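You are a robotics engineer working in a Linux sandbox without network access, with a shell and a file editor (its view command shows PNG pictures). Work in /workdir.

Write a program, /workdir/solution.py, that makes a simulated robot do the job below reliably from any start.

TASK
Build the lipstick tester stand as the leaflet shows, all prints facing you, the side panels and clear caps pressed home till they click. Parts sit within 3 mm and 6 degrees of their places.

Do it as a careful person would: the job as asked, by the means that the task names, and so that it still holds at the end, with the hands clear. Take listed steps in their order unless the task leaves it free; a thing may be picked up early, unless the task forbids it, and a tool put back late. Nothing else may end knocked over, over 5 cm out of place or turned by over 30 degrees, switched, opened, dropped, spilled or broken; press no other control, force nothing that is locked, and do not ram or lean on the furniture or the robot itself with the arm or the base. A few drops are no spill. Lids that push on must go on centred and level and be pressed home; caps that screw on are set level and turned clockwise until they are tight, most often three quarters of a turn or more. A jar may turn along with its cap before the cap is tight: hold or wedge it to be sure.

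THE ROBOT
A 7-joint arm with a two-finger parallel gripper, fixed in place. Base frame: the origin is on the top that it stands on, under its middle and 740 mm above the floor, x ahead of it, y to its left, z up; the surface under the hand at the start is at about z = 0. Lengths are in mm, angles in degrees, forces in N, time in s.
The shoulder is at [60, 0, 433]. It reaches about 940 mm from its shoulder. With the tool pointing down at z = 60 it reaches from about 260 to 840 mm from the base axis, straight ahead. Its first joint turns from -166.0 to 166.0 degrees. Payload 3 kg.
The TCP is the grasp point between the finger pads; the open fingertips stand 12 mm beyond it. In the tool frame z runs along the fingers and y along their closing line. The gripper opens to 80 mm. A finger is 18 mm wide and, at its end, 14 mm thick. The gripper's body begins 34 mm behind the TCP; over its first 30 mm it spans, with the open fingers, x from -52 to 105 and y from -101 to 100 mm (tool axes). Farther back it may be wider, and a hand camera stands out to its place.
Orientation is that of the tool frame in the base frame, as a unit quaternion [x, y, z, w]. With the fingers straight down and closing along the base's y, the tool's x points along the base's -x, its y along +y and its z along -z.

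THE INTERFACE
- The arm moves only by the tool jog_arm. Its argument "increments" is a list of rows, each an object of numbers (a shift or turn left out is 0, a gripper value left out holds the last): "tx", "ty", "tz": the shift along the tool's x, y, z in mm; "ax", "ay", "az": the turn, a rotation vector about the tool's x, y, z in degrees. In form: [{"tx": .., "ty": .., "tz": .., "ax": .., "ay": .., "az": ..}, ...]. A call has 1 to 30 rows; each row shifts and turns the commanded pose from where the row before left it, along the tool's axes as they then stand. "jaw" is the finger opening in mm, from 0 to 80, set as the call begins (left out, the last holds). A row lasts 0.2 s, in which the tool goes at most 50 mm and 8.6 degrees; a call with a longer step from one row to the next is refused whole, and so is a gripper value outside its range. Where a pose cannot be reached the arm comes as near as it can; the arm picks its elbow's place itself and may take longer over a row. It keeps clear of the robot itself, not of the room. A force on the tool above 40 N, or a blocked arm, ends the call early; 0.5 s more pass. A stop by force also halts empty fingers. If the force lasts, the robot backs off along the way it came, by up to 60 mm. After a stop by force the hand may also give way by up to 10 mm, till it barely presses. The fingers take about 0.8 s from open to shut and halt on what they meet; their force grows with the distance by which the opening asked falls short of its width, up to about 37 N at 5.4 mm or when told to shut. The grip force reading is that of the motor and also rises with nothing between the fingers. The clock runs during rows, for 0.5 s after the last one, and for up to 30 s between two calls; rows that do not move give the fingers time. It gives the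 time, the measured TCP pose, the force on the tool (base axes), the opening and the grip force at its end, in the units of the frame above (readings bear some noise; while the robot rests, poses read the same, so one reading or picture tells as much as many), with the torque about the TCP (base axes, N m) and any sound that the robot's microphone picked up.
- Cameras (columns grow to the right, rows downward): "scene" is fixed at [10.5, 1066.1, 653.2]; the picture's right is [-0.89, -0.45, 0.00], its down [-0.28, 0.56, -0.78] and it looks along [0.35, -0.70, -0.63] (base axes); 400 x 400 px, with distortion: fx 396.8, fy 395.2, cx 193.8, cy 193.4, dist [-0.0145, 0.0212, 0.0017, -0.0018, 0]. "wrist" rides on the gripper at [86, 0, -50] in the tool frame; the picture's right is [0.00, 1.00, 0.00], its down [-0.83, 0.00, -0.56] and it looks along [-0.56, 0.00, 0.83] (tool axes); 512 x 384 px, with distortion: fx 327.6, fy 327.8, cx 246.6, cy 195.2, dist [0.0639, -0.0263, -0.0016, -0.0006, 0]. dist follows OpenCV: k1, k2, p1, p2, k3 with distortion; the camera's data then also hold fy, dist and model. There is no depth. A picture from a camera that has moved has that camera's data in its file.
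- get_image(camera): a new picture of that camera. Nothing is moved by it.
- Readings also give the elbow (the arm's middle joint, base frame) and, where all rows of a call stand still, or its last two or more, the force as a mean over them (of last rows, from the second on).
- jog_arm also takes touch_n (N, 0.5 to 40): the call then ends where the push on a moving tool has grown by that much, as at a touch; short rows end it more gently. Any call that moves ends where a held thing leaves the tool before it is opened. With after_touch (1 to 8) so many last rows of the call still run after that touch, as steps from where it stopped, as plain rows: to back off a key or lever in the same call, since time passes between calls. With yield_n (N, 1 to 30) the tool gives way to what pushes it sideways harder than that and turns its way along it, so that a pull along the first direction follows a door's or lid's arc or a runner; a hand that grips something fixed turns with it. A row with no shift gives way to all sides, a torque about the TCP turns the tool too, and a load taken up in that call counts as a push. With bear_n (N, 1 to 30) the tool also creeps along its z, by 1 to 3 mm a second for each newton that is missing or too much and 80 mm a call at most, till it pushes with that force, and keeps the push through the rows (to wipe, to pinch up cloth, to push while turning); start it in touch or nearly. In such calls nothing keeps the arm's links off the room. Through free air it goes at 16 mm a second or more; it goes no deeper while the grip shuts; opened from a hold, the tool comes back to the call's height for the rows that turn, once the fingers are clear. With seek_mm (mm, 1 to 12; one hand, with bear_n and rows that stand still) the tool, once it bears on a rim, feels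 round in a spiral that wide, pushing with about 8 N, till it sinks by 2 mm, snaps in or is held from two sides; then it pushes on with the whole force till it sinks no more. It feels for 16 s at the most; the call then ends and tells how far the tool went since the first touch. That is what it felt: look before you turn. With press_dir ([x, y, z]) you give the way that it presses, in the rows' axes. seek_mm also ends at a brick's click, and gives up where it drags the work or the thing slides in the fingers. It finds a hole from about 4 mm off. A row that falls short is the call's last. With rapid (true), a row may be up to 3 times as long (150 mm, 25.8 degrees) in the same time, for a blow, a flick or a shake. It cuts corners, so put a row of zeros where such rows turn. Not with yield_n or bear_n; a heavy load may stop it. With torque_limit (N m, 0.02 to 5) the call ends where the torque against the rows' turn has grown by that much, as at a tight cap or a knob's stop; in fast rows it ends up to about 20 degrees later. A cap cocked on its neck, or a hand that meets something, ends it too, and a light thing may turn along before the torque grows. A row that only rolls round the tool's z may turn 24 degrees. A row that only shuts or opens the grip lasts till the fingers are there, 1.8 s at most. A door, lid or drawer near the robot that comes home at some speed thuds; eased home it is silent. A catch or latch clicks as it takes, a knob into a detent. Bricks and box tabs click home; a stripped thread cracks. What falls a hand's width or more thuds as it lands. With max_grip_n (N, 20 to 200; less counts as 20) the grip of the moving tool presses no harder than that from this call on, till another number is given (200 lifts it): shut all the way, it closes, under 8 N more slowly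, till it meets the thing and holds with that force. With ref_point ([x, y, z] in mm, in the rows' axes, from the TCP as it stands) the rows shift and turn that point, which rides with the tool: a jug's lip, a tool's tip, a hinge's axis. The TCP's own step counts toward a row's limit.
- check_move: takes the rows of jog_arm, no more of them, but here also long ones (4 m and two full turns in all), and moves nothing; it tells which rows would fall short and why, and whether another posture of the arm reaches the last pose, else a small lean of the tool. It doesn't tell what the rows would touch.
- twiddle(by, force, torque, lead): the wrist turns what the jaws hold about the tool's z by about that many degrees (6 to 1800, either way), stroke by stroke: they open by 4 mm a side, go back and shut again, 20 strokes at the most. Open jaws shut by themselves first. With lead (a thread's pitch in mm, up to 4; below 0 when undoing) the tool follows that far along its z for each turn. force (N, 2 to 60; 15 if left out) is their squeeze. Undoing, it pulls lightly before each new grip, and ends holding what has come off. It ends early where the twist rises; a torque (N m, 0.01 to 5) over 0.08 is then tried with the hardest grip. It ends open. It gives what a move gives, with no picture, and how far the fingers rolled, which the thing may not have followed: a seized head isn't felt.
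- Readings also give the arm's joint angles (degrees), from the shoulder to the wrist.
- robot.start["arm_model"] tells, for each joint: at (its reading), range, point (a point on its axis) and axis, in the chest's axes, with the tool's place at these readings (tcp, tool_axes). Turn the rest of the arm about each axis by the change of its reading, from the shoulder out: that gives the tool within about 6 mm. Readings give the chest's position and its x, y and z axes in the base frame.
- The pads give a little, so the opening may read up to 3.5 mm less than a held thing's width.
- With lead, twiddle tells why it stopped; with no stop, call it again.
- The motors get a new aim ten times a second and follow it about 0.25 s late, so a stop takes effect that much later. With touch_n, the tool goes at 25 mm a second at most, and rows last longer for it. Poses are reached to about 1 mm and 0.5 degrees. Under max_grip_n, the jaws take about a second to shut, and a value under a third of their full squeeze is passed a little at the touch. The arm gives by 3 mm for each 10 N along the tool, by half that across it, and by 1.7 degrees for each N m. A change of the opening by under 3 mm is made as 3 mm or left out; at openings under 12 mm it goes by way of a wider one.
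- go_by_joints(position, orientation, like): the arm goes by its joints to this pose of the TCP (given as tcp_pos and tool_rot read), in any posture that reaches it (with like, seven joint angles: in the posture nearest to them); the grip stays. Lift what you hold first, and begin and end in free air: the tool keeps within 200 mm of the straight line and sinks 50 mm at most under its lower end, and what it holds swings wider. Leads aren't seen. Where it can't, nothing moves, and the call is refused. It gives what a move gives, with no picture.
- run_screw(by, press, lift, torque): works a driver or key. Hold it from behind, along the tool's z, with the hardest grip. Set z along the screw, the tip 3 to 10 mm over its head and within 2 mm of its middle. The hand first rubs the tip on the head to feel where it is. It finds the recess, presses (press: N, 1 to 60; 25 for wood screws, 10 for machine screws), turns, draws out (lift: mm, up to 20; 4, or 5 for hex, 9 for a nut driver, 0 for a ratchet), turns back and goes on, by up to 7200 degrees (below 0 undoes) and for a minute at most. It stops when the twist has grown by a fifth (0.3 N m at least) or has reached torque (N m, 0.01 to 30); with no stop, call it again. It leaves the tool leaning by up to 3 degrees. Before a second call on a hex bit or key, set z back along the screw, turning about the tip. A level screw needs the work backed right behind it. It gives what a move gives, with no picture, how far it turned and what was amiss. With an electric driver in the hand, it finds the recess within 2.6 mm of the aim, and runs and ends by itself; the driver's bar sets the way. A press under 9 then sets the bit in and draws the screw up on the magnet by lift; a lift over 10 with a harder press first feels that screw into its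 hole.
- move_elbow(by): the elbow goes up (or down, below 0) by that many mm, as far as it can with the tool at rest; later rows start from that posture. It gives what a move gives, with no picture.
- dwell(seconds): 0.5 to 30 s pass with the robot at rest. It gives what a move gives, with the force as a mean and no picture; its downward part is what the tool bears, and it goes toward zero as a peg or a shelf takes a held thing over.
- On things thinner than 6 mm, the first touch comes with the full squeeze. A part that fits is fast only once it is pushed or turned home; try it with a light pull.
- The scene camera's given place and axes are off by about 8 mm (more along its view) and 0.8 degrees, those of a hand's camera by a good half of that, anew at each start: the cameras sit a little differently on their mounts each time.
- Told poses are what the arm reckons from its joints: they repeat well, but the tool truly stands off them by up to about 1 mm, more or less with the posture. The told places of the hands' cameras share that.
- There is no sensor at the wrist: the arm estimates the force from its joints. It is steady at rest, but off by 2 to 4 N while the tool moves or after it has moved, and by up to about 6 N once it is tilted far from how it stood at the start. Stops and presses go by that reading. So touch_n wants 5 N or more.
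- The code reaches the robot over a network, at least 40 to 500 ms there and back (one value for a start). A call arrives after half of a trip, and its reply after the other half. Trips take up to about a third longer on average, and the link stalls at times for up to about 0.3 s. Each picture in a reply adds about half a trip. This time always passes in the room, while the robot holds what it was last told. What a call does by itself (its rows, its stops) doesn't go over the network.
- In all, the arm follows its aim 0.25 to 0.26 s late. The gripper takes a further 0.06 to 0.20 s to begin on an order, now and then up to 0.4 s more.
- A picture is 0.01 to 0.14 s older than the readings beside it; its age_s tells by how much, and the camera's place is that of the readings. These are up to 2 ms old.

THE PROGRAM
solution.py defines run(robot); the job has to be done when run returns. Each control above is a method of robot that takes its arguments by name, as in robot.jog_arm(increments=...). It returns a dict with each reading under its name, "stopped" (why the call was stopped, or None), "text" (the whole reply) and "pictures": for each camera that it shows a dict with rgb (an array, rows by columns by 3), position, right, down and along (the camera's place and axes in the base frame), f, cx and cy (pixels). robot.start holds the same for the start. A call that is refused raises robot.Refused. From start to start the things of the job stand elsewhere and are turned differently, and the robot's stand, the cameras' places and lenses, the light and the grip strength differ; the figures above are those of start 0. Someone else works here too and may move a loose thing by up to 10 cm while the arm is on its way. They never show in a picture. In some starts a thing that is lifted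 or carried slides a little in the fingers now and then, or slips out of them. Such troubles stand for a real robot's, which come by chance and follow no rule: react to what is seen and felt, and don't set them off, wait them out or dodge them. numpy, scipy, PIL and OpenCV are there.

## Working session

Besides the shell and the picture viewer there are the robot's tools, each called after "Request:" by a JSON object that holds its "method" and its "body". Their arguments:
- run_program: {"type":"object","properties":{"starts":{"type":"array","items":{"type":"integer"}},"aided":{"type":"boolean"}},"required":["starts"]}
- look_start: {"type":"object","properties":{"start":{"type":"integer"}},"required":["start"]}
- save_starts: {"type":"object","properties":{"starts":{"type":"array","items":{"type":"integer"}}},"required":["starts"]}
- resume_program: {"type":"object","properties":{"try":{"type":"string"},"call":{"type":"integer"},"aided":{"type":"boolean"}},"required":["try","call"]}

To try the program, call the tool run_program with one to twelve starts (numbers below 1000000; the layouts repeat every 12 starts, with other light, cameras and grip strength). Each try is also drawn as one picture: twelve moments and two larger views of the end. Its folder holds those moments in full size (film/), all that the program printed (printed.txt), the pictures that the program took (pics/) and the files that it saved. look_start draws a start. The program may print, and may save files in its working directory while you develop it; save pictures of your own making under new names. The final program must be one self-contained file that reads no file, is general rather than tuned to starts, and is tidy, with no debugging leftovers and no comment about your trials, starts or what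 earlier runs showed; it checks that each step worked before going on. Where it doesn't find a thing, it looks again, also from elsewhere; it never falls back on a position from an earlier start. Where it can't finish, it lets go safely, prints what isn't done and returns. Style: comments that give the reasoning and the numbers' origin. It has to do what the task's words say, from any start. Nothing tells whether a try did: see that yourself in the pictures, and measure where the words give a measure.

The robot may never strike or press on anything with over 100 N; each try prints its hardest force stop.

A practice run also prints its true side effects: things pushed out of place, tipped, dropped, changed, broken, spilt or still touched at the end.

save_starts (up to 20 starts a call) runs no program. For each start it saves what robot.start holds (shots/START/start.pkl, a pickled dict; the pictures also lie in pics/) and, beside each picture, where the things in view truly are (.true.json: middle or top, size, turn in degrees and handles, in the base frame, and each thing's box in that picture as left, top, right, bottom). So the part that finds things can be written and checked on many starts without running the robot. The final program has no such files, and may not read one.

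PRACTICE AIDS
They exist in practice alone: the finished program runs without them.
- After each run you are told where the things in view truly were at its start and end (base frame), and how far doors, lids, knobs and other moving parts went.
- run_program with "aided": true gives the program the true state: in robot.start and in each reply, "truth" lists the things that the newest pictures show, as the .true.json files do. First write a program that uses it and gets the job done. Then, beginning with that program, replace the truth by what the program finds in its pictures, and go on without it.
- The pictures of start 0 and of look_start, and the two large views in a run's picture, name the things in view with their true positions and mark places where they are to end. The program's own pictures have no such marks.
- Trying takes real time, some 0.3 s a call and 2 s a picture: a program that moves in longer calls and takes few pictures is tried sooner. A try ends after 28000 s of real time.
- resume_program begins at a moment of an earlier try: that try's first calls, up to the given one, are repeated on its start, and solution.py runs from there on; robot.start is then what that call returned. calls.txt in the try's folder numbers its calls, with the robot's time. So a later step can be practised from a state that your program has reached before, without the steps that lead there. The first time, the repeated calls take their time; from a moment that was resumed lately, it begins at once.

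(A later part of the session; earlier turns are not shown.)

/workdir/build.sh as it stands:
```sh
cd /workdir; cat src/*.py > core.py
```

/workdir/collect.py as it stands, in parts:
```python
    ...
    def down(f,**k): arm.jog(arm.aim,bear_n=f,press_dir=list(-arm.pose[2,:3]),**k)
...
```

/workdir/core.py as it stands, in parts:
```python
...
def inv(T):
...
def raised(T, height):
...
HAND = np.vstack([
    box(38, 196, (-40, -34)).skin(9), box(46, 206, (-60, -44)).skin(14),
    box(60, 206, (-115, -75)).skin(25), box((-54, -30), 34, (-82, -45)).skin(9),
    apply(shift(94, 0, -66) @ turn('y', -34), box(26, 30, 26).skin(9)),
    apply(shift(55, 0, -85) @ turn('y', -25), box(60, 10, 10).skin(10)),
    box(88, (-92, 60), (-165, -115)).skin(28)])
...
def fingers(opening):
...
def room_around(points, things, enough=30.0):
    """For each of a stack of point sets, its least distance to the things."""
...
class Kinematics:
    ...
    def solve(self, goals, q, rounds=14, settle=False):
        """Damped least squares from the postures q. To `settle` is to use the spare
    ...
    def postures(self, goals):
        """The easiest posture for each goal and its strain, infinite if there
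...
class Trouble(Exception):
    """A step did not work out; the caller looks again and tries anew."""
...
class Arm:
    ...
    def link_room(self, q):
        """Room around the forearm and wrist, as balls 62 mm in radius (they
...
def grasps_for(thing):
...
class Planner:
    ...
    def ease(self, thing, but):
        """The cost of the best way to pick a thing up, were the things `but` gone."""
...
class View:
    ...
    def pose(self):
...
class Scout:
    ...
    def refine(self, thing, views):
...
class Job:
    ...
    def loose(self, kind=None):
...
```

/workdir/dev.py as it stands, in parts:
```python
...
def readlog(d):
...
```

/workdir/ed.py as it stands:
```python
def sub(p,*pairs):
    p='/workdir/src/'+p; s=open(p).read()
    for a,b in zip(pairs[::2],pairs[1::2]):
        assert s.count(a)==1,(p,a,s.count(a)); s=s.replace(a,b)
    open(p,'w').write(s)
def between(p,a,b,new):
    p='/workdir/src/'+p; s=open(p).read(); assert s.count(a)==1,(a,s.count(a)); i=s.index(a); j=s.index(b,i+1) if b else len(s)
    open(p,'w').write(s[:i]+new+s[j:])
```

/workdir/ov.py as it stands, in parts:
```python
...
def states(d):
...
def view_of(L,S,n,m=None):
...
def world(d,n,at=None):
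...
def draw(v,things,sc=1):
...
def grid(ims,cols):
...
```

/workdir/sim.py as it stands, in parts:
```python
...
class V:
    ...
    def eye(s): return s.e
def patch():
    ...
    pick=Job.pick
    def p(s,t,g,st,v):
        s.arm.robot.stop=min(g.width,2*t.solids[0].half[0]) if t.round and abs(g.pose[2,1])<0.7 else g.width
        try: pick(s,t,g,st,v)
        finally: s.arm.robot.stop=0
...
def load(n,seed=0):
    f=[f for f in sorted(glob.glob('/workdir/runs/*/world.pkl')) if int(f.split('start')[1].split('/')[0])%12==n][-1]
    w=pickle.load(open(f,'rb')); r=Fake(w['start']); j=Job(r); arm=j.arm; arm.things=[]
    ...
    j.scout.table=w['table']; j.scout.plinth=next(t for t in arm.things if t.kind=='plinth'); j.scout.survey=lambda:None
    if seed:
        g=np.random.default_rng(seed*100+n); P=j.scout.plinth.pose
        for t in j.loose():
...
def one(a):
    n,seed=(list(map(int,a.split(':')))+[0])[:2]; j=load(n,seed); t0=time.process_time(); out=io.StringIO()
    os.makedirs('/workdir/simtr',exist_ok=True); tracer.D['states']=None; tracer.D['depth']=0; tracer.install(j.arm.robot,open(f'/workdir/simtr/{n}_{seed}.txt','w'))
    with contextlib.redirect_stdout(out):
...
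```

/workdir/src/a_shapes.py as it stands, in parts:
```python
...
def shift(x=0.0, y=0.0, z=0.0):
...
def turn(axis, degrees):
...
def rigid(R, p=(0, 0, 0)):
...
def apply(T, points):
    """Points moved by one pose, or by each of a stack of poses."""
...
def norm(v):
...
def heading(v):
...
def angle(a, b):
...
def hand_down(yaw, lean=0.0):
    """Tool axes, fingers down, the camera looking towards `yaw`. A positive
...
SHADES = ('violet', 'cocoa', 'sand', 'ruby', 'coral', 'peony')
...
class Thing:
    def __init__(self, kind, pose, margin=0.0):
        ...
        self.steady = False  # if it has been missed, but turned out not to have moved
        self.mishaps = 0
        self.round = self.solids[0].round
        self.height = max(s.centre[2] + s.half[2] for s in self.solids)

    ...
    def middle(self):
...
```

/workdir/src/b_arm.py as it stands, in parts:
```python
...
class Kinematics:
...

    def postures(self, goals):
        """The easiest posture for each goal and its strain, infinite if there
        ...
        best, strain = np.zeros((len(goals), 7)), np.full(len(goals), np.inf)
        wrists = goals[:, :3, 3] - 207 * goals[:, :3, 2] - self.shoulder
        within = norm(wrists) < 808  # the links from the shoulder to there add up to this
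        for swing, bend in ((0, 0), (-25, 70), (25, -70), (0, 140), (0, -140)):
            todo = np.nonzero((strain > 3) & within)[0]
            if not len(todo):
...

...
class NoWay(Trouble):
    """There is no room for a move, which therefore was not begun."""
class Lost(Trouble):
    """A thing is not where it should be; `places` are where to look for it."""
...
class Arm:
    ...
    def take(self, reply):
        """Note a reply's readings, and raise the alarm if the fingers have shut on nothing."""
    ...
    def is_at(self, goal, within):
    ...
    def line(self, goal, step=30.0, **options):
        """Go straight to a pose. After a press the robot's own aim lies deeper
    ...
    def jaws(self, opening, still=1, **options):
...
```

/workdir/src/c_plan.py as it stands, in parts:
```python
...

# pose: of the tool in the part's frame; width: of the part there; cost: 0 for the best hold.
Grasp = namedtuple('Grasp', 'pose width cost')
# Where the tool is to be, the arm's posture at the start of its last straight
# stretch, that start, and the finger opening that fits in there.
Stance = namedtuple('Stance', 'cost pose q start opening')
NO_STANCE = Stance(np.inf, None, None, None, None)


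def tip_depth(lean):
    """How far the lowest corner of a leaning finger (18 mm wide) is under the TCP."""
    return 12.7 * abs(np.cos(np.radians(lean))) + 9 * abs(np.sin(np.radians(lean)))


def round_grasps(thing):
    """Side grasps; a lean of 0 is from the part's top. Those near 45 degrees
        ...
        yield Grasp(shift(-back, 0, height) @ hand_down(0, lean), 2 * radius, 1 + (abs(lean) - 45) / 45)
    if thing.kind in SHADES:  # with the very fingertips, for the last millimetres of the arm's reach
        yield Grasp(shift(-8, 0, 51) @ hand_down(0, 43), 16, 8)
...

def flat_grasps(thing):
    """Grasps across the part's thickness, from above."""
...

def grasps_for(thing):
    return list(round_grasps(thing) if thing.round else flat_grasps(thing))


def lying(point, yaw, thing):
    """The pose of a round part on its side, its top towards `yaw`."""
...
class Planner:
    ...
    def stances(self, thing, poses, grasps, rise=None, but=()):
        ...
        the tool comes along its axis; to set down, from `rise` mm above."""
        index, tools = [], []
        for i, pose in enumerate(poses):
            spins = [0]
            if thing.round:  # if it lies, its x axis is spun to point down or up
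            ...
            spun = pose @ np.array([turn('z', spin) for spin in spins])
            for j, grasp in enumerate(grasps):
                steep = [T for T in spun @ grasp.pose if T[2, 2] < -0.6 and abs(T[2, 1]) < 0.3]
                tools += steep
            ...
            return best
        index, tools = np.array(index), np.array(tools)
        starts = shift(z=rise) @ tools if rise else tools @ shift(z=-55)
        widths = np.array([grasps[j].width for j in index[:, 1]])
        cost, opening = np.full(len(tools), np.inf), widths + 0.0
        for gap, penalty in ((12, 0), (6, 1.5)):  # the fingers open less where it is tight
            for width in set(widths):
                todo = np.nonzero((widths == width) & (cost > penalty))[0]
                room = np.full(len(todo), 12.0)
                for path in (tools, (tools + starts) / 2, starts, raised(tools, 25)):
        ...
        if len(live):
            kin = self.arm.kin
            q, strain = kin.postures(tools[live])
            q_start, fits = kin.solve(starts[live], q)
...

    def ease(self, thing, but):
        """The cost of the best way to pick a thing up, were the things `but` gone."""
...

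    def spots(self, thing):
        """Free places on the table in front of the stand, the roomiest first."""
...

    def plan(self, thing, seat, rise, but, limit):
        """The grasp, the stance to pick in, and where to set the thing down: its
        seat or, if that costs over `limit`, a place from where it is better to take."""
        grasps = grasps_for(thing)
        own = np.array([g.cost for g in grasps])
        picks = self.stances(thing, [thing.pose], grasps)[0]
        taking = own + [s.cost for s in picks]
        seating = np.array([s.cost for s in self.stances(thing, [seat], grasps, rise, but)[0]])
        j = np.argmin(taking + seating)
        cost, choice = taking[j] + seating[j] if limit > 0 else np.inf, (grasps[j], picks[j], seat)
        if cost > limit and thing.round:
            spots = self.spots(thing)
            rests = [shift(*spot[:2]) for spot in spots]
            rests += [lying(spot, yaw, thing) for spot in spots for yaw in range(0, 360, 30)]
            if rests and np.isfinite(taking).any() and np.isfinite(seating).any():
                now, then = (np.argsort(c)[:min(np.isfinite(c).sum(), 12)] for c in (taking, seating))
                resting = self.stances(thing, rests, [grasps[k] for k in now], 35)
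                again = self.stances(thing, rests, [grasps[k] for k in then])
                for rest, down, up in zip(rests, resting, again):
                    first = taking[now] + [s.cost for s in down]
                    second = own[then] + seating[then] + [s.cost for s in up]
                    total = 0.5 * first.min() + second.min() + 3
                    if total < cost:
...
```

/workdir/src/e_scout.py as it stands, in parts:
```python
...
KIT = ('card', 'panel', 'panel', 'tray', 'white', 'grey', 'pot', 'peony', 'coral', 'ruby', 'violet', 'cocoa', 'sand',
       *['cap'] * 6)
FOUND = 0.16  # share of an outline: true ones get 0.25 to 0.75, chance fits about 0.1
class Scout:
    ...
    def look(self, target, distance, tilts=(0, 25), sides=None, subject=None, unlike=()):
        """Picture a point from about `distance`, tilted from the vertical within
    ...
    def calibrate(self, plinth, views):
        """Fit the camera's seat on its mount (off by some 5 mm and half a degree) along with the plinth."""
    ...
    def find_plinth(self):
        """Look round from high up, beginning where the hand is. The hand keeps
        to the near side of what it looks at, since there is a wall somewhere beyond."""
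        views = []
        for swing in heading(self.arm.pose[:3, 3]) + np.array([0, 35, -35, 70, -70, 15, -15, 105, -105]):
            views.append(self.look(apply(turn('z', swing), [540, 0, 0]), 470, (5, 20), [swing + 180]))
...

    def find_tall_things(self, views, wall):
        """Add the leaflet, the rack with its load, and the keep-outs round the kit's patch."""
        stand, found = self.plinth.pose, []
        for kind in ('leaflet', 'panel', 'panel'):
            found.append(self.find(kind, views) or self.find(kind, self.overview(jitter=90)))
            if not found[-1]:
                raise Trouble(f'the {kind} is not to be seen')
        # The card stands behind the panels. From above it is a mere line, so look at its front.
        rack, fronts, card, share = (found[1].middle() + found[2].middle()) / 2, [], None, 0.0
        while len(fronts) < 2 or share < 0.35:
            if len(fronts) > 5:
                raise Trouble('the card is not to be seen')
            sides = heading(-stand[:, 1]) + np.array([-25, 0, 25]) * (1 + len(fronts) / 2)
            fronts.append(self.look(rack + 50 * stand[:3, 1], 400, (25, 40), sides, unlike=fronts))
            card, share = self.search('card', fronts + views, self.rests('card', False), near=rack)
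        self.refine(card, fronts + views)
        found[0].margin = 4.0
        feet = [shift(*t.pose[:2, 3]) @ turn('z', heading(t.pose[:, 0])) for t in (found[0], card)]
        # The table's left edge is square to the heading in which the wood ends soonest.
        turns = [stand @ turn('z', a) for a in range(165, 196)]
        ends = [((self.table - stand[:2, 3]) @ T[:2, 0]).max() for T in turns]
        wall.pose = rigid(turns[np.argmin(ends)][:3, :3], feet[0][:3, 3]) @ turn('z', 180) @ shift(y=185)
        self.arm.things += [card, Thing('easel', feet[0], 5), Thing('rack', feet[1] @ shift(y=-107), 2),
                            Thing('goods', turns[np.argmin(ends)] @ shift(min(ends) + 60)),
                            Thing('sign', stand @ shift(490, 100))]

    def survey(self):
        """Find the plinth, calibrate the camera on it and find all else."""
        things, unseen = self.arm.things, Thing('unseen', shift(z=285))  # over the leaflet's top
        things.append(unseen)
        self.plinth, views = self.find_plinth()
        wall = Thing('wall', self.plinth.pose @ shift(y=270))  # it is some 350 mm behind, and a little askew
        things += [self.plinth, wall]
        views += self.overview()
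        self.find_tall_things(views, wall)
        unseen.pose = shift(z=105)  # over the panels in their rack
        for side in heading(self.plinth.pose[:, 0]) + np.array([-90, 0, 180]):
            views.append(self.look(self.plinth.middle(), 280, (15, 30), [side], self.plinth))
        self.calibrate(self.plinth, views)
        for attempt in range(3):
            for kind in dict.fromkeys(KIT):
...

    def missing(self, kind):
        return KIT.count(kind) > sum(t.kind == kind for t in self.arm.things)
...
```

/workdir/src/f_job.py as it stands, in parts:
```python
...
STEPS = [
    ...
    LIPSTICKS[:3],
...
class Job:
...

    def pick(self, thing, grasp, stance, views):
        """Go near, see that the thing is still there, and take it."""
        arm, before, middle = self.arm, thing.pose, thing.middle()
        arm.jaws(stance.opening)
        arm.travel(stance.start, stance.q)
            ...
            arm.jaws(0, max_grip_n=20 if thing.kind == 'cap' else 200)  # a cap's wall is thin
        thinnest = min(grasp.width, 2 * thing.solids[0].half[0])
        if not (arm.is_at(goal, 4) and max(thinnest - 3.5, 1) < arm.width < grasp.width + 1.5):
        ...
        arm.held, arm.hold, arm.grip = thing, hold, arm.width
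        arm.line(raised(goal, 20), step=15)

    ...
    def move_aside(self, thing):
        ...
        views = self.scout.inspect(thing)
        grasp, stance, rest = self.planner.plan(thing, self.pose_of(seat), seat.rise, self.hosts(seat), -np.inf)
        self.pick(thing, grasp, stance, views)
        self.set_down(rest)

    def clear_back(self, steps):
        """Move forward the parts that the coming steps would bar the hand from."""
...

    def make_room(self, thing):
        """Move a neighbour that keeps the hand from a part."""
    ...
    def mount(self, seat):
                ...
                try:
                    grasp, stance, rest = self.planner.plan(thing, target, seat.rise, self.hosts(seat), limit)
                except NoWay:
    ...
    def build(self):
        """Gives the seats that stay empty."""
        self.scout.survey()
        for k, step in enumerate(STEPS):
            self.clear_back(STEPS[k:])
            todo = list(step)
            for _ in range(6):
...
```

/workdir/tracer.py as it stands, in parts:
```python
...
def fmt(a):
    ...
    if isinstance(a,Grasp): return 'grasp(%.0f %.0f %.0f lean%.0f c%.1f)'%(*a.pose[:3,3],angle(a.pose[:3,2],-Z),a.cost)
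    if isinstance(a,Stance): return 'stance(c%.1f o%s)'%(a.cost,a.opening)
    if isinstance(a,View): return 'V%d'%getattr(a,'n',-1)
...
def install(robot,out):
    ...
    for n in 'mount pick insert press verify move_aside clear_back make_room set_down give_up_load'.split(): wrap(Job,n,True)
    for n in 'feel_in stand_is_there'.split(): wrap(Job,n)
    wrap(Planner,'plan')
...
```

View /workdir/v/ov.png

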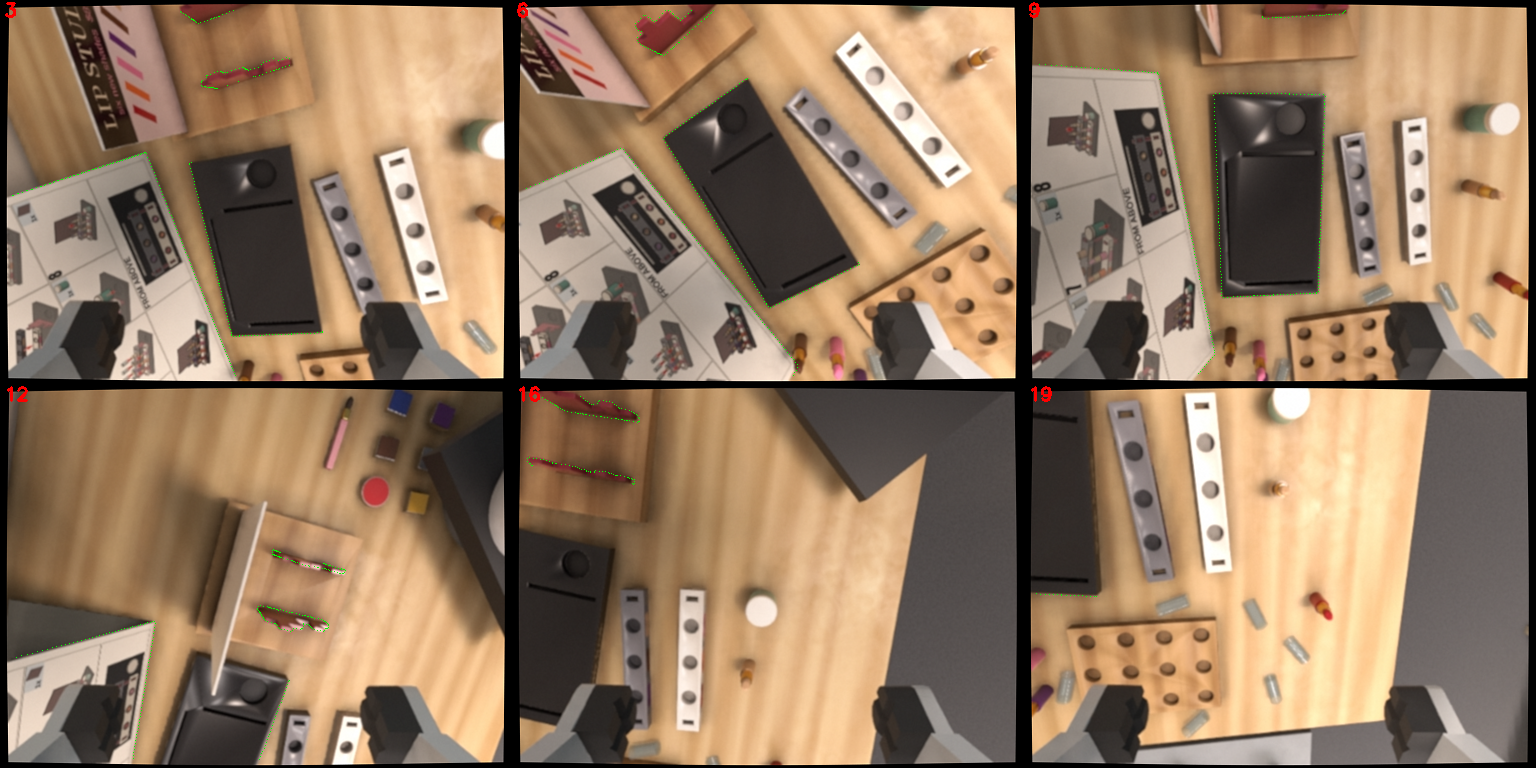

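```bash
cd /workdir && cat > t25.py <<'E'
from ov import *
import tracer
d=sys.argv[1]; L=dev.readlog(d); S=states(d); ks=list(S); j,_,_=world(d,ks[-1]); sc=j.scout
V=[view_of(L,S,k,ks[-1]) for k in ks]
for v in V: v.camera=sc.camera
P=[t for t in j.arm.things if t.kind=='panel']; mid=(P[0].middle()+P[1].middle())/2; a=(P[0].pose-P[1].pose)[:3,3]; a*=np.sign(a@sc.plinth.pose[:3,0])
card=Thing('card',shift(*mid[:2],4)@turn('z',heading(a))@shift(y=107)); print(tracer.fmt(card))
for vs in (V[9:11],V[:11],V):
    print(sc.refine(card,vs),tracer.fmt(card))
cv2.imwrite('v/ov.png',grid([draw(v,[card]+P) for v in V[9:15]],3)[...,::-1])
E
python t25.py runs/028_start14
```

```text
card(431.7 -131.0 4.0 y-136.4)
0.41570160835283415 card(433.5 -132.9 4.0 y-138.0)
0.34980984429567935 card(434.8 -134.4 4.0 y-136.7)
0.3050575506520229 card(435.3 -134.7 4.0 y-136.5)
```

View /workdir/v/ov.png

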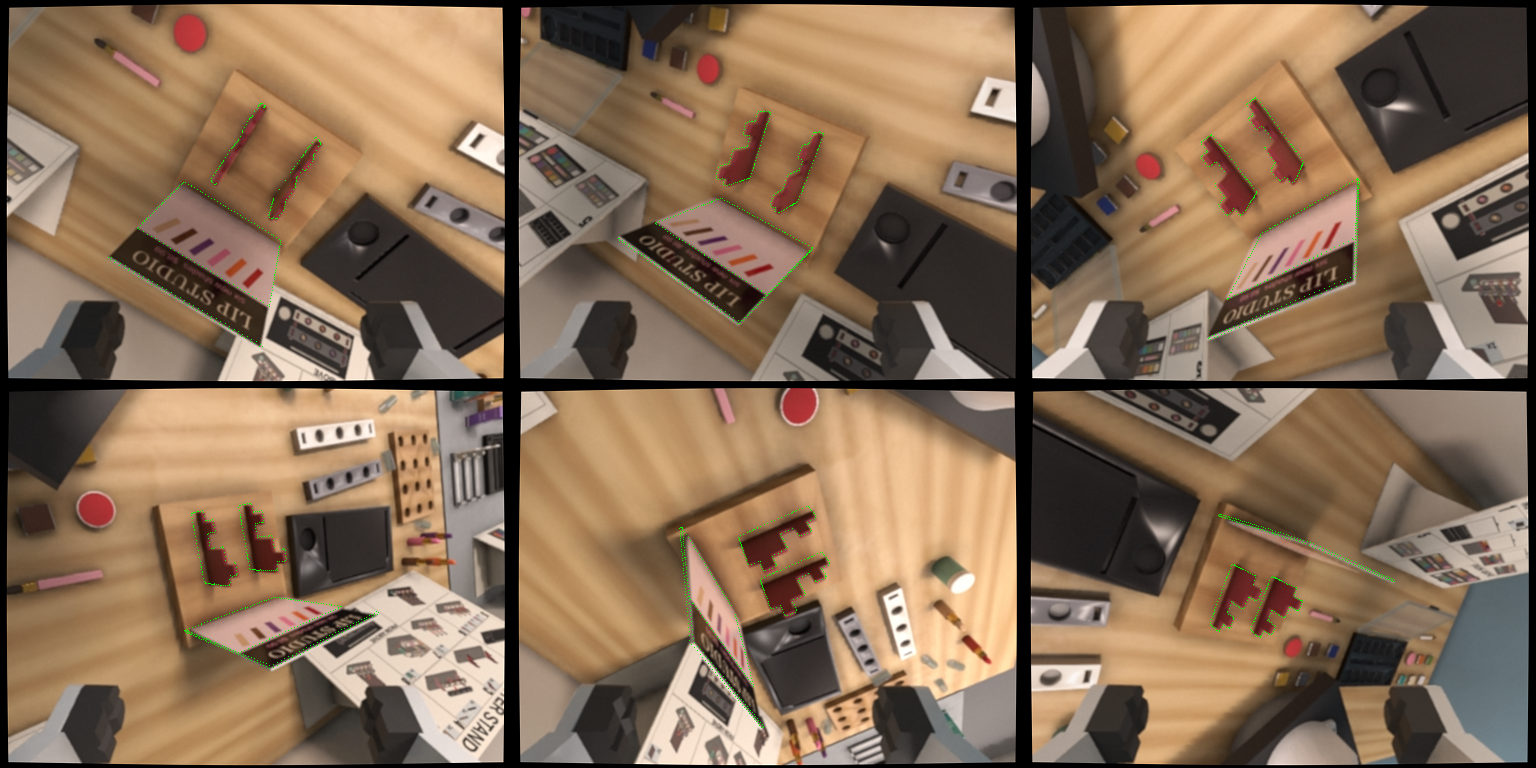

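```bash
cd /workdir && python - <<'E'
from ed import *
between('e_scout.py',"    def find_tall_things(","    def missing(",'''    def find_tall_things(self, views, wall):
        """Add the leaflet, the rack with its load, and the keep-outs round the kit's patch."""
        stand, found = self.plinth.pose, []
        for kind in ('leaflet', 'panel', 'panel'):
            found.append(self.find(kind, views) or self.find(kind, self.overview(jitter=90)))
            if not found[-1]:
                raise Trouble(f'the {kind} is not to be seen')
        leaflet, left, right = sorted(found, key=lambda t: (t.kind, t.middle() @ stand[:3, 0]))
        leaflet.margin = 4.0
        # The rack holds the panels 80 mm apart and the card 107 mm behind them.
        # From above the card is a mere line, so look at its front.
        rack = shift(*(left.middle() + right.middle())[:2] / 2) @ turn('z', heading(right.middle() - left.middle()))
        card = Thing('card', rack @ shift(0, 107, 4), 1.0)
        for side in heading(-rack[:, 1]) + np.array([-25, 25]):
            views.append(self.look(apply(rack, [0, 50, 60]), 400, (25, 40), [side]))
        if abs(norm(right.middle() - left.middle()) - 80) > 8 or self.refine(card, views[-2:]) < FOUND:
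            raise Trouble('the card is not to be seen')
        # The table's left edge is square to the heading in which the wood ends soonest.
        turns = [stand @ turn('z', a) for a in range(165, 196)]
        ends = [((self.table - stand[:2, 3]) @ T[:2, 0]).max() for T in turns]
        edge, foot = turns[np.argmin(ends)], leaflet.pose[:2, 3]
        wall.pose = shift(*foot) @ turn('z', heading(-edge[:, 0])) @ shift(y=185)
        self.arm.things += [card, Thing('rack', rack, 2), Thing('goods', edge @ shift(min(ends) + 60)),
                            Thing('easel', shift(*foot) @ turn('z', heading(leaflet.pose[:, 0])), 5),
                            Thing('sign', stand @ shift(490, 100))]

    def survey(self):
        """Find the plinth, calibrate the camera on it and find all else."""
        unseen = Thing('unseen', shift(z=285))  # over the leaflet's top
        things = self.arm.things = [t for t in self.arm.things if t.kind in ('mount', 'pole', 'column')] + [unseen]
        self.plinth = None
        self.plinth, views = self.find_plinth()
        wall = Thing('wall', self.plinth.pose @ shift(y=270))  # it is some 350 mm behind, and a little askew
        things += [self.plinth, wall]
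        views += self.overview()
        self.find_tall_things(views, wall)
        unseen.pose = shift(z=105)  # over the panels in their rack
        for side in heading(self.plinth.pose[:, 0]) + np.array([-90, 0, 180]):
            views.append(self.look(self.plinth.middle(), 280, (15, 30), [side], self.plinth))
        self.calibrate(self.plinth, views)
        for thing in things:
            if thing.kind in ('leaflet', 'panel', 'card'):
                self.refresh(thing, views, FOUND)
        for attempt in range(3):
            for kind in dict.fromkeys(KIT):
                while self.missing(kind) and self.find(kind, views, fallen=attempt > 0):
                    pass
            if attempt == 2 or not any(self.missing(kind) for kind in KIT):
                break
            views = self.overview(360, 90)
        things.remove(unseen)

''')
sub('e_scout.py',"""        views = []
        for swing in heading(self.arm""","""        views, self.camera.slant = [], np.eye(4)
        for swing in heading(self.arm""")
sub('f_job.py',"""        self.scout.survey()
        for k, step""","""        if not any(self.attempt(self.scout.survey) for _ in range(3)):
            return [seat for step in STEPS for seat in step]
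        for k, step""")
E
sh build.sh
python - <<'E'
s=open('/workdir/sim.py').read()
s=s.replace("    if seed:\n","""    if not any(t.kind=='wall' for t in arm.things):
        lf=next(t for t in arm.things if t.kind=='leaflet'); gd=next(t for t in arm.things if t.kind=='goods')
        arm.things.append(Thing('wall',shift(*lf.pose[:2,3])@turn('z',heading(-gd.pose[:,0]))@shift(y=185)))
    if seed:
""").replace("    f=[f for f in sorted(glob.glob('/workdir/runs/*/world.pkl')) if int(f.split('start')[1].split('/')[0])%12==n][-1]","    f=[f for f in sorted(glob.glob('/workdir/runs/*/world.pkl')) if int(f.split('start')[1].split('/')[0])%12==n and len(pickle.load(open(f,'rb'))['things'])>27][-1]")
open('/workdir/sim.py','w').write(s)
E
timeout 570 python sim.py 0 1 2 3 4 5
```

```text
0: left [] calls 71 cpu 23 aside 1 down 2 {'Trying again: there is no free way.': 1, 'Traceback (most recent call last):': 1, '  File "/workdir/sim.py", line 70, in one': 1, '    try: left=j.build()': 1, '              ~~~~~~~^^': 1, '  File "/workdir/core.py", line 1741, in build': 1, '    todo = [seat for seat in todo if not self.attempt(self.mount, seat)]': 1, '                                         ~~~~~~~~~~~~^^^^^^^^^^^^^^^^^^': 1, '  File "/workdir/core.py", line 1713, in attempt': 1, '    action(*arguments)': 1, '    ~~~~~~^^^^^^^^^^^^': 1, '  File "/workdir/tracer.py", line 27, in g': 2, '    try: r=f(*a,**k)': 2, '           ~^^^^^^^^': 2, '  File "/workdir/core.py", line 1701, in mount': 1, '    self.verify(thing)': 1, '    ~~~~~~~~~~~^^^^^^^': 1, '  File "/workdir/core.py", line 1632, in verify': 1, '    share = fit(seen, views, self.arm.bodies([thing]), *self.scout.leeway(seen))': 1, '  File "/workdir/tracer.py", line 59, in fit1': 1, "    j=D['job']; ref=j.arm.pose@j.arm.hold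 if j.arm.held is t else None": 1, '                                             ^^^^^': 1, "AttributeError: 'NoneType' object has no attribute 'arm'": 1}
1: left [] calls 52 cpu 13 aside 1 down 1 {'Traceback (most recent call last):': 1, '  File "/workdir/sim.py", line 70, in one': 1, '    try: left=j.build()': 1, '              ~~~~~~~^^': 1, '  File "/workdir/core.py", line 1741, in build': 1, '    todo = [seat for seat in todo if not self.attempt(self.mount, seat)]': 1, '                                         ~~~~~~~~~~~~^^^^^^^^^^^^^^^^^^': 1, '  File "/workdir/core.py", line 1713, in attempt': 1, '    action(*arguments)': 1, '    ~~~~~~^^^^^^^^^^^^': 1, '  File "/workdir/tracer.py", line 27, in g': 2, '    try: r=f(*a,**k)': 2, '           ~^^^^^^^^': 2, '  File "/workdir/core.py", line 1701, in mount': 1, '    self.verify(thing)': 1, '    ~~~~~~~~~~~^^^^^^^': 1, '  File "/workdir/core.py", line 1632, in verify': 1, '    share = fit(seen, views, self.arm.bodies([thing]), *self.scout.leeway(seen))': 1, '  File "/workdir/tracer.py", line 59, in fit1': 1, "    j=D['job']; ref=j.arm.pose@j.arm.hold if j.arm.held is t else None": 1, '                                             ^^^^^': 1, "AttributeError: 'NoneType' object has no attribute 'arm'": 1}
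2: left ['coral', 'cap', 'cap', 'cap'] calls 207 cpu 61 aside 5 down 0 {'Trying again: no grasp of the coral has room.': 6, 'Trying again: no grasp of the cap has room.': 5}
3: left [] calls 516 cpu 125 aside 0 down 5 {}
4: left ['coral', 'cap', 'cap', 'cap'] calls 243 cpu 65 aside 1 down 1 {'Trying again: no grasp of the coral has room.': 6}
5: left [] calls 492 cpu 117 aside 0 down 5 {}
```

```bash
cd /workdir && sed -i "s/tracer.D\['states'\]=None;/tracer.D['states']=None; tracer.D['job']=j;/" sim.py && cat > why.py <<'E'
# why a thing has no grasp
import sys,sim,tracer
from core import *
def why(j,t,top=8):
    arm=j.arm; rows=[]
    for g in grasps_for(t):
        spins=[0] if not t.round else range(0,360,15) if abs(t.pose[2,2])>.7 else heading(-t.pose[2])+np.array([0,180])
        for s in spins:
            T=t.pose@turn('z',s)@g.pose
            if T[2,2]<-0.6 and abs(T[2,1])<0.3: rows.append((g,T))
    tools=np.array([T for _,T in rows]); q,st=arm.kin.postures(tools); out=[]
    print(tracer.fmt(t),tracer.ps(inv(j.scout.plinth.pose)@t.pose),len(rows),'tools',np.isfinite(st).sum(),'reachable')
    for k in np.nonzero(np.isfinite(st))[0]:
        g,T=rows[k]; paths=np.array([T,T@shift(z=-27),T@shift(z=-55),raised(T,25)]); pts=apply(paths,np.vstack([HAND,fingers(g.width+6)]))
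        r={o.kind:round(float(room_around(pts,[o]).min()),1) for o in arm.things if o is not t}; r={a:b for a,b in r.items() if b<10}
        qs,f=arm.kin.solve(paths[2:3],q[k]); lr=min(arm.link_room(q[k:k+1])[0],arm.link_room(qs)[0])
        out.append((min([*r.values(),lr-7,10]),tracer.fmt(g),round(heading(-T[:,0])),r,'link',round(lr),'strain',round(st[k],1),f[0],np.abs(qs-q[k]).max().round()))
    for o in sorted(out,key=lambda o:-o[0])[:top]: print('  ',*o[1:])
if __name__=='__main__':
    a=(list(map(int,sys.argv[1].split(':')))+[0])[:2]; j=sim.load(*a)
    for t in j.loose(sys.argv[2]):
        e=j.planner.ease(t,[]); print('ease',e,j.planner.ease(t,j.loose()))
        if e>10: why(j,t)
E
python why.py 2 coral; python why.py 4 coral; python why.py 2 cap; grep -v "refine\|facing\| fit\|check_stand\|inspect" simtr/2_0.txt | cut -c1-150 | head -40
```

```text
ease inf inf
coral(891.7 231.8 0.0 y-126.2) (-316.3 78.0 0.0 y14.5) 336 tools 8 reachable
   grasp(-8 0 51 lean43 c8.0) -6 {'leaflet': -6.0, 'tray': 6.8, 'peony': 3.0, 'violet': -5.0} link 35 strain 5.3 True 29.0
   grasp(-8 0 51 lean43 c8.0) 9 {'leaflet': -6.0, 'easel': -3.1, 'peony': 3.4, 'violet': -2.5} link 35 strain 2.9 True 29.0
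   grasp(0 0 52 lean45 c3.2) 9 {'leaflet': -5.9, 'easel': -7.0, 'peony': -4.4, 'violet': -2.9} link 32 strain 11.8 True 39.0
   grasp(0 0 52 lean45 c3.2) -171 {'leaflet': -5.9, 'easel': -7.0, 'peony': -2.9, 'violet': -2.9} link 32 strain 11.9 True 39.0
   grasp(0 0 52 lean45 c3.2) 24 {'leaflet': -6.0, 'easel': -14.4, 'violet': -2.4, 'cocoa': -8.1} link 31 strain 12.0 True 39.0
   grasp(0 0 52 lean45 c3.2) -156 {'leaflet': -6.0, 'easel': -14.4, 'violet': -2.4, 'cocoa': -0.8} link 31 strain 12.9 True 39.0
   grasp(-8 0 51 lean43 c8.0) 24 {'leaflet': -5.9, 'easel': -14.9, 'violet': 0.3, 'cocoa': -3.2} link 34 strain 3.2 True 29.0
   grasp(-8 0 51 lean43 c8.0) 39 {'leaflet': -5.8, 'easel': -26.5, 'peony': 6.7, 'cocoa': -3.8} link 22 strain 5.7 True 29.0
ease 6.659916921883893 6.659916921883893
ease 4.881678922340208 4.881678922340208
ease 1.7014474328841898 1.7014474328841898
ease 1.9676454795461311 1.7576391807743263
ease 4.000000658386369 1.5751074906461928
ease 11.619669193886049 11.619669193886049
cap(767.8 475.1 10.3 top>177 t90) (-374.8 -188.8 10.3 top>-42 t90) 65 tools 8 reachable
   grasp(-6 0 22 lean70 c6.4) -148 {} link 38 strain 9.8 True 34.0
   grasp(-6 0 28 lean50 c1.1) 177 {'tray': 0.3} link 37 strain 4.6 True 26.0
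   grasp(-6 0 28 lean45 c1.0) 177 {'tray': -0.0} link 30 strain 4.1 True 25.0
   grasp(-6 0 22 lean70 c6.4) 32 {'tray': -0.4} link 38 strain 9.8 True 34.0
   grasp(0 0 30 lean45 c3.2) 177 {'tray': -5.8} link 24 strain 5.3 True 26.0
   grasp(0 0 30 lean45 c3.2) -3 {'tray': -5.8} link 24 strain 5.2 True 26.0
   grasp(0 0 30 lean38 c2.3) 177 {'tray': -7.9} link 19 strain 5.3 True 26.0
   grasp(0 0 30 lean38 c2.3) -3 {'tray': -7.9} link 19 strain 5.4 False 25.0
ease inf inf
cap(791.2 280.9 10.3 top>27 t90) (-269.8 -23.8 10.3 top>167 t90) 65 tools 12 reachable
   grasp(-6 0 22 lean104 c6.4) -28 {'tray': -2.0, 'peony': 4.9, 'violet': 6.7} link 38 strain 1.2 True 19.0
   grasp(-6 0 22 lean104 c6.4) 152 {'tray': -2.0, 'peony': 4.9} link 38 strain 1.2 True 19.0
   grasp(6 0 22 lean110 c2.4) -153 {'tray': -7.9, 'peony': -6.4, 'violet': -4.2, 'cocoa': 3.5} link 38 strain 0.0 True 18.0
   grasp(-6 0 22 lean113 c6.0) -173 {'tray': -8.3, 'peony': -4.7, 'violet': 3.8, 'cocoa': -0.8} link 38 strain 0.0 True 18.0
   grasp(-6 0 22 lean113 c6.0) 7 {'tray': -8.3, 'peony': -4.7, 'violet': 3.6, 'cocoa': -0.8} link 38 strain 0.0 True 18.0
   grasp(-6 0 22 lean110 c6.4) 172 {'tray': -8.3, 'peony': -5.1, 'cocoa': 3.2} link 38 strain 0.1 True 18.0
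   grasp(-6 0 22 lean110 c6.4) -8 {'tray': -8.3, 'peony': -5.1, 'violet': 5.5, 'cocoa': 3.2} link 38 strain 0.1 True 18.0
   grasp(6 0 22 lean135 c3.0) -153 {'tray': -9.0, 'peony': -8.2, 'violet': -6.4, 'cocoa': -6.7} link 10 strain 0.3 True 21.0
   0     0   13 > clear_back [[seat:panel(-124,-12) seat:panel(66,-12)] [seat:white(-28,-40)] [seat:grey(-28,16)] [seat:violet(-82,16) seat:cocoa(-28,
   0     0   15 > mount seat:panel(-124,-12)
   3     0   16  plan panel(329.3 -82.3 16.0 y-137.3) (685.9 178.7 8.0 y-140.6) 35 [] 9 -> [grasp(0 9 57 lean10 c0.2) stance(c2.9 o18.0) (685.9 178.7 
   3     0   16  > pick panel(329.3 -82.3 16.0 y-137.3) grasp(0 9 57 lean10 c0.2) stance(c2.9 o18.0) [<__main__.V object at 0x7f75c42d5150>]
  16     0   19  > insert seat:panel(-124,-12)
  26     0   25   stand_is_there <__main__.V object at 0x7f75c4310350> -> True
  27     0   25   feel_in (691.7 171.7 65.4 y129.4 t170.0) 12 -> [0.00 True]
  29     0   25  > verify panel(685.9 178.7 8.0 y-140.6)
  30     0   25 > mount seat:panel(66,-12)
  32     0   25  plan panel(387.9 -27.9 16.0 y-137.4) (539.0 58.2 8.0 y-140.6) 35 [] 9 -> [grasp(0 9 56 lean0 c0.0) stance(c0.6 o18.0) (539.0 58.2 8.0
  32     0   25  > pick panel(387.9 -27.9 16.0 y-137.4) grasp(0 9 56 lean0 c0.0) stance(c0.6 o18.0) [<__main__.V object at 0x7f75c459b890>]
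  39     0   26  > insert seat:panel(66,-12)
  42     0   26   stand_is_there <__main__.V object at 0x7f75c44f6890> -> True
  43     0   27   feel_in (544.8 51.2 64.0 y129.4 t180.0) 12 -> [0.00 True]
  45     0   27  > verify panel(539.0 58.2 8.0 y-140.6)
  48     0   27 > clear_back [[seat:white(-28,-40)] [seat:grey(-28,16)] [seat:violet(-82,16) seat:cocoa(-28,16) seat:sand(26,16)] [seat:ruby(-82,-40) 
  48     0   29 > mount seat:white(-28,-40)
  49     0   29  plan white(459.9 252.8 0.0 y-131.9) (594.7 140.1 34.0 y-140.6) 45 [] 9 -> [grasp(27 0 16 lean10 c2.5) stance(c0.4 o46.0) (594.7 140.1
  49     0   29  > pick white(459.9 252.8 0.0 y-131.9) grasp(27 0 16 lean10 c2.5) stance(c0.4 o46.0) [<__main__.V object at 0x7f75c45dac30>]
  57     0   30  > insert seat:white(-28,-40)
  61     0   32   stand_is_there <__main__.V object at 0x7f75c42e2090> -> True
  62     0   32   feel_in (573.9 122.9 50.1 y-140.6 t170.0) 22 -> [0.00 True]
  64     0   32  > verify white(594.7 140.1 34.0 y-140.6)
  67     0   33 > clear_back [[seat:grey(-28,16)] [seat:violet(-82,16) seat:cocoa(-28,16) seat:sand(26,16)] [seat:ruby(-82,-40) seat:coral(-28,-40) se
  67     0   35 > mount seat:grey(-28,16)
  68     0   35  plan grey(525.0 201.9 0.0 y-129.5) (630.3 96.8 70.0 y-140.6) 45 [] 9 -> [grasp(0 0 22 lean0 c2.3) stance(c5.6 o46.0) (630.3 96.8 70.0
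  68     0   35  > pick grey(525.0 201.9 0.0 y-129.5) grasp(0 0 22 lean0 c2.3) stance(c5.6 o46.0) [<__main__.V object at 0x7f75c431caa0>]
  76     0   35  > insert seat:grey(-28,16)
  79     0   37   stand_is_there <__main__.V object at 0x7f75c45a82d0> -> True
  80     0   37   feel_in (630.3 96.8 91.7 y-140.6 t180.0) 22 -> [0.00 True]
  82     0   37  > verify grey(630.3 96.8 70.0 y-140.6)
  84     0   39 > clear_back [[seat:violet(-82,16) seat:cocoa(-28,16) seat:sand(26,16)] [seat:ruby(-82,-40) seat:coral(-28,-40) seat:peony(26,-40)] [s
  84     0   40 > mount seat:violet(-82,16)
  86     0   40  plan violet(841.3 273.8 0.0 y132.8) (672.0 131.0 74.5 y-140.6) 35 [] 9 -> [grasp(0 0 52 lean20 c0.6) stance(c0.2 o28.0) (672.0 131.0 
  86     0   40  > pick violet(841.3 273.8 0.0 y132.8) grasp(0 0 52 lean20 c0.6) stance(c0.2 o28.0) [<__main__.V object at 0x7f75c458e750>]
  93     0   41  > insert seat:violet(-82,16)
  99     0   43   stand_is_there <__main__.V object at 0x7f75c42d2120> -> True
 100     0   43   feel_in (672.0 131.0 126.5 y9.4 t160.0) 13.50 -> [0.00 True]
 102     0   43  > verify violet(672.0 131.0 74.5 y-140.6)
 106     0   45 > mount seat:cocoa(-28,16)
```

```bash
cd /workdir && python - <<'E'
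from ed import *
between('c_plan.py',"# pose: of the tool in the part's frame","def tip_depth",'''# pose: of the tool in the part's frame; width: of the part there; cost: 0 for the
# best hold; slack: how much wider the part is to fingers that come askew.
Grasp = namedtuple('Grasp', 'pose width cost slack', defaults=[0])
# Where the tool is to be, the arm's posture at the start of its last straight
# stretch, that start, and the finger opening that fits in there.
Stance = namedtuple('Stance', 'cost pose q start opening')
NO_STANCE = Stance(np.inf, None, None, None, None)
Way = namedtuple('Way', 'cost grasp stance')


''')
between('c_plan.py',"    if thing.kind in SHADES:  # with the very","def flat_grasps",'''

def awkward_round_grasps(thing, random):
    """Random grasps that come askew, by the ends or with the very fingertips,
    to fetch a part from beside something or from the end of the arm's reach."""
    radius, lipstick, standing = thing.solids[0].half[0], thing.kind in SHADES, abs(thing.pose[2, 2]) > 0.7
    width = 16 if lipstick and standing else 2 * radius
    for yaw, lean, tilt, off in random.uniform([0, -52, -15, 0], [360, 52, 15, 1], (60 if standing else 900, 4)):
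        tool = turn('z', yaw) @ turn('x', tilt) @ hand_down(0, lean)
        skew = abs(tilt) if standing else 90 - abs(90 - yaw % 180)
        sin, cos = np.sin(np.radians(skew)), np.cos(np.radians(skew))
        span = min(thing.height * sin + width * cos, (width + 18 * sin) / cos)  # over the ends, or a pad's edges
        tips = [apply(tool, finger)[:, 2].min() for finger in np.split(fingers(span + 6), 2)]
        cost = 4 + (tilt / 9) ** 2 + 4 * sin * cos
        if standing:
            height = 37 - min(tips) if lipstick else thing.height - 14
            tool = shift(*-off * 12 * tool[:2, 2], height) @ tool
            yield Grasp(tool, width, cost + 3 * off ** 2, 2 * np.ceil((span - width) / 2))
        elif max(tips) - min(tips) < radius - 1 and (skew < 35 or not lipstick):  # its tip is soft
            along = -6 - 12 * off if lipstick else (2 * off - 1) * max(0, 10 - skew / 4)
            tool = shift(along, 0, max(radius, 1.5 - min(tips))) @ tool
            yield Grasp(inv(lying((0, 0), 0, thing)) @ tool, width, cost, 2 * np.ceil((span - width) / 2))


def hold_of(grasp):
    """The part's pose in the shut fingers: taken up to 40 degrees askew, it turns square to the pads."""
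    hold = inv(grasp.pose)
    if grasp.slack and abs(hold[1, 2]) < 0.65:
        return rigid(Rotation.align_vectors(hold[:3, 2] * (X + Z), hold[:3, 2])[0].as_matrix()) @ hold
    return hold


''')
between('c_plan.py',"def grasps_for(thing)","def lying",'''def grasps_for(thing):
    return list(round_grasps(thing) if thing.round else flat_grasps(thing))


''')
sub('c_plan.py',"""        index, tools = [], []
""","""        index, tools = [], []
        holds = [inv(hold_of(grasp)) if rise else grasp.pose for grasp in grasps]
""","""            for j, grasp in enumerate(grasps):
                steep = [T for T in spun @ grasp.pose if""","""            for j, hold in enumerate(holds):
                steep = [T for T in spun @ hold if""","""        widths = np.array([grasps[j].width for j in index[:, 1]])
""","""        widths = np.array([grasps[j].width + grasps[j].slack for j in index[:, 1]])
""","""                todo = np.nonzero((widths == width) & (cost > penalty))[0]
""","""                todo = np.nonzero((widths == width) & (cost > penalty) & kin.within(tools))[0]
""","""            kin = self.arm.kin
""","","""        index, tools = np.array(index), np.array(tools)
""","""        index, tools, kin = np.array(index), np.array(tools), self.arm.kin
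""")
between('c_plan.py',"    def ease(","    def spots(",'''    def ways(self, thing, but=()):
        """The ways to pick a thing up, were the things `but` gone; the best first."""
        ways = []
        for family in (grasps_for(thing), awkward_round_grasps(thing, self.arm.random) if thing.round else []):
            if all(way.cost > 9 for way in ways):
                grasps = list(family)
                stances = self.stances(thing, [thing.pose], grasps, but=but)[0]
                ways += [Way(g.cost + s.cost, g, s) for g, s in zip(grasps, stances) if s is not NO_STANCE]
        return sorted(ways, key=lambda way: way.cost)

    def ease(self, thing, but):
        return min([way.cost for way in self.ways(thing, but)], default=np.inf)

''')
between('c_plan.py',"    def plan(",None,'''    def plan(self, thing, seat, rise, but, limit):
        """The way to pick a thing up, and where to set it down: in its seat or,
        if that costs over `limit`, at a place from where it is better to take."""
        ways, choices = self.ways(thing)[:24], []
        if limit > 0:
            seated = self.stances(thing, [seat], [way.grasp for way in ways], rise, but)[0]
            choices += [(way.cost + down.cost, way, seat) for way, down in zip(ways, seated)]
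        if ways and thing.round and all(cost > limit for cost, _, _ in choices):
            ways, grasps, spots = ways[:10], grasps_for(thing), self.spots(thing)
            seated = self.stances(thing, [seat], grasps, rise, but)[0]
            grasps = [g._replace(cost=g.cost + s.cost) for g, s in zip(grasps, seated) if s is not NO_STANCE]
            rests = [shift(*spot[:2]) for spot in spots]
            rests += [lying(spot, yaw, thing) for spot in spots for yaw in range(0, 360, 30)]
            for rest, downs, ups in zip(rests, self.stances(thing, rests, [way.grasp for way in ways], 35),
                                        self.stances(thing, rests, grasps)):
                later = min([grasp.cost + up.cost for grasp, up in zip(grasps, ups)], default=np.inf)
                choices += [(0.5 * (way.cost + down.cost) + later + 3, way, rest) for way, down in zip(ways, downs)]
        cost, way, rest = min(choices, key=lambda choice: choice[0], default=(np.inf, None, None))
        if not np.isfinite(cost):
            raise NoWay(f'no grasp of the {thing.kind} has room')
        return way, rest
''')
sub('b_arm.py',"""        wrists = goals[:, :3, 3] - 207 * goals[:, :3, 2] - self.shoulder
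        within = norm(wrists) < 808  # the links from the shoulder to there add up to this
""","""        wrists = goals[:, :3, 3] - 207 * goals[:, :3, 2] - self.shoulder
""","(strain > 3) & within)","(strain > 3) & self.within(goals))","""    def postures(self, goals):""","""    def within(self, goals):
        \"\"\"A quick test of reach: up to the wrist, 207 mm behind the TCP, the links add up to 808 mm.\"\"\"
        return norm(goals[:, :3, 3] - 207 * goals[:, :3, 2] - self.shoulder) < 808

    def postures(self, goals):""")
between('f_job.py',"        thinnest = min(grasp.width","        arm.line(raised(goal, 20)",'''        if not (arm.is_at(goal, 4) and max(grasp.width - 3.5, 1) < arm.width < grasp.width + grasp.slack + 1.5):
            arm.jaws(stance.opening)
            arm.line(goal @ shift(z=-55))
            raise Lost(thing)
        arm.held, arm.hold, arm.grip, self.origin = thing, hold_of(grasp), arm.width, goal @ inv(grasp.pose)
''')
sub('f_job.py',"""    def pick(self, thing, grasp, stance, views):""","""    def pick(self, thing, way, views):""",
"        arm, before, middle = self.arm, thing.pose, thing.middle()\n","        arm, before, middle, (_, grasp, stance) = self.arm, thing.pose, thing.middle(), way\n",
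"""        grasp, stance, rest = self.planner.plan(thing, self.pose_of(seat), seat.rise, self.hosts(seat), -np.inf)
        self.pick(thing, grasp, stance, views)""","""        way, rest = self.planner.plan(thing, self.pose_of(seat), seat.rise, self.hosts(seat), -np.inf)
        self.pick(thing, way, views)""","grasp, stance, rest = self.planner.plan(thing, target,","way, rest = self.planner.plan(thing, target,",
"                self.pick(thing, grasp, stance, views)","                self.pick(thing, way, views)")
between('f_job.py',"    def clear_back(","    def make_room",'''    def is_barred(self, thing):
        """If the parts that are fitted before this one would keep the hand from it."""
        last = next(k for k, step in enumerate(STEPS) if any(seat.kind == thing.kind for seat in step))
        built = [Thing(s.kind, self.pose_of(s), 3) for step in STEPS[:last + 1] for s in step]
        self.arm.things += built
        barred = self.planner.ease(thing, self.loose())
        del self.arm.things[-len(built):]
        return barred > 12 and barred > self.planner.ease(thing, self.loose()) + 2

    def clear_back(self):
        """Move forward, while there is room, the parts that the stand would bar the hand from."""
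        for _ in range(3):
            for thing in self.loose():
                if thing.round and not thing.cleared and thing in self.arm.things:
                    thing.cleared = not self.is_barred(thing) or self.attempt(self.move_aside, thing)
                    if not thing.cleared and thing in self.arm.things:
                        self.make_room(thing)

''')
sub('f_job.py',"""        for k, step in enumerate(STEPS):
            self.clear_back(STEPS[k:])
""","""        for step in STEPS:
            self.clear_back()
""","""        built = [Thing(s.kind, self.pose_of(s), 3) for step in STEPS[:last + 1] for s in step]
        self.arm.things += built
        barred = self.planner.ease(thing, self.loose())
""","""        built, others = [Thing(s.kind, self.pose_of(s), 3) for step in STEPS[:last + 1] for s in step], self.loose()
        self.arm.things += built
        barred = self.planner.ease(thing, others)
""","barred > self.planner.ease(thing, self.loose()) + 2","barred > self.planner.ease(thing, others) + 2")
sub('a_shapes.py',"        self.mishaps = 0\n","        self.cleared = False  # if it is known to be out of the stand's shadow\n        self.mishaps = 0\n")
s=open('/workdir/sim.py').read()
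s=s.replace("""    def p(s,t,g,st,v):
        s.arm.robot.stop=min(g.width,2*t.solids[0].half[0]) if t.round and abs(g.pose[2,1])<0.7 else g.width
        try: pick(s,t,g,st,v)""","""    def p(s,t,w,v):
        s.arm.robot.stop=w.grasp.width
        try: pick(s,t,w,v)""")
open('/workdir/sim.py','w').write(s)
s=open('/workdir/tracer.py').read()
s=s.replace("""    if isinstance(a,Stance)""","""    if isinstance(a,Way): return 'way(c%.1f %s yaw%.0f tilt%.0f %s o%.0f)'%(a.cost,fmt(a.grasp),heading(-a.stance.pose[:,0]),angle(a.stance.pose[:3,2],-Z),'slack%d'%a.grasp.slack if a.grasp.slack else '',a.stance.opening)
    if isinstance(a,Stance)""").replace("'feel_in stand_is_there'","'feel_in stand_is_there is_barred'")
open('/workdir/tracer.py','w').write(s)
E
sh build.sh; sed -i 's/for g in grasps_for(t):/for g in grasps_for(t)+list(awkward_round_grasps(t,arm.random)):/; s/fingers(g.width+6)/fingers(g.width+g.slack+6)/' why.py; python why.py 2 coral;  python why.py 2 cap
```

```text
ease inf 11.35765183945676
coral(891.7 231.8 0.0 y-126.2) (-316.3 78.0 0.0 y14.5) 1752 tools 68 reachable
   grasp(2 -4 53 lean50 c5.1) 160 {'leaflet': 4.7, 'peony': -0.3, 'violet': -0.9, 'cocoa': -0.1} link 28 strain 10.8 True 32.0
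   grasp(-1 -1 58 lean41 c7.3) -32 {'leaflet': 0.6, 'cocoa': -1.2} link 38 strain 8.2 True 33.0
   grasp(-4 3 53 lean48 c5.1) -16 {'leaflet': 0.8, 'tray': -1.6, 'peony': 1.8, 'violet': -0.3, 'cocoa': 4.7, 'cap': 2.7} link 30 strain 9.2 True 31.0
   grasp(7 3 53 lean51 c6.3) -10 {'leaflet': 9.0, 'tray': -1.3, 'peony': 2.1, 'violet': -1.8, 'cocoa': 3.1, 'cap': 6.1} link 29 strain 7.7 True 30.0
   grasp(-0 -5 55 lean37 c6.6) 159 {'leaflet': -2.0, 'peony': 1.6, 'violet': 5.1, 'cocoa': 9.4} link 38 strain 9.7 True 35.0
   grasp(4 -1 56 lean45 c6.1) -174 {'leaflet': -1.6, 'peony': -2.9, 'violet': -3.3} link 36 strain 8.3 True 31.0
   grasp(1 1 56 lean42 c6.0) 19 {'leaflet': -4.8, 'easel': -1.8, 'peony': -2.5, 'violet': -3.9, 'cocoa': 8.0} link 38 strain 7.8 True 33.0
   grasp(5 2 55 lean34 c6.9) 163 {'leaflet': -5.2, 'peony': 3.2} link 38 strain 11.6 True 38.0
ease 5.136733838603937 5.096008498520843
ease 1.7014474328841898 1.7014474328841898
ease 1.9676454795461311 1.7576391807743263
ease 4.346798078145849 1.5751074906461928
ease 8.221676517238432 7.663694526532922
ease 9.527471263077844 8.529194117170317
```

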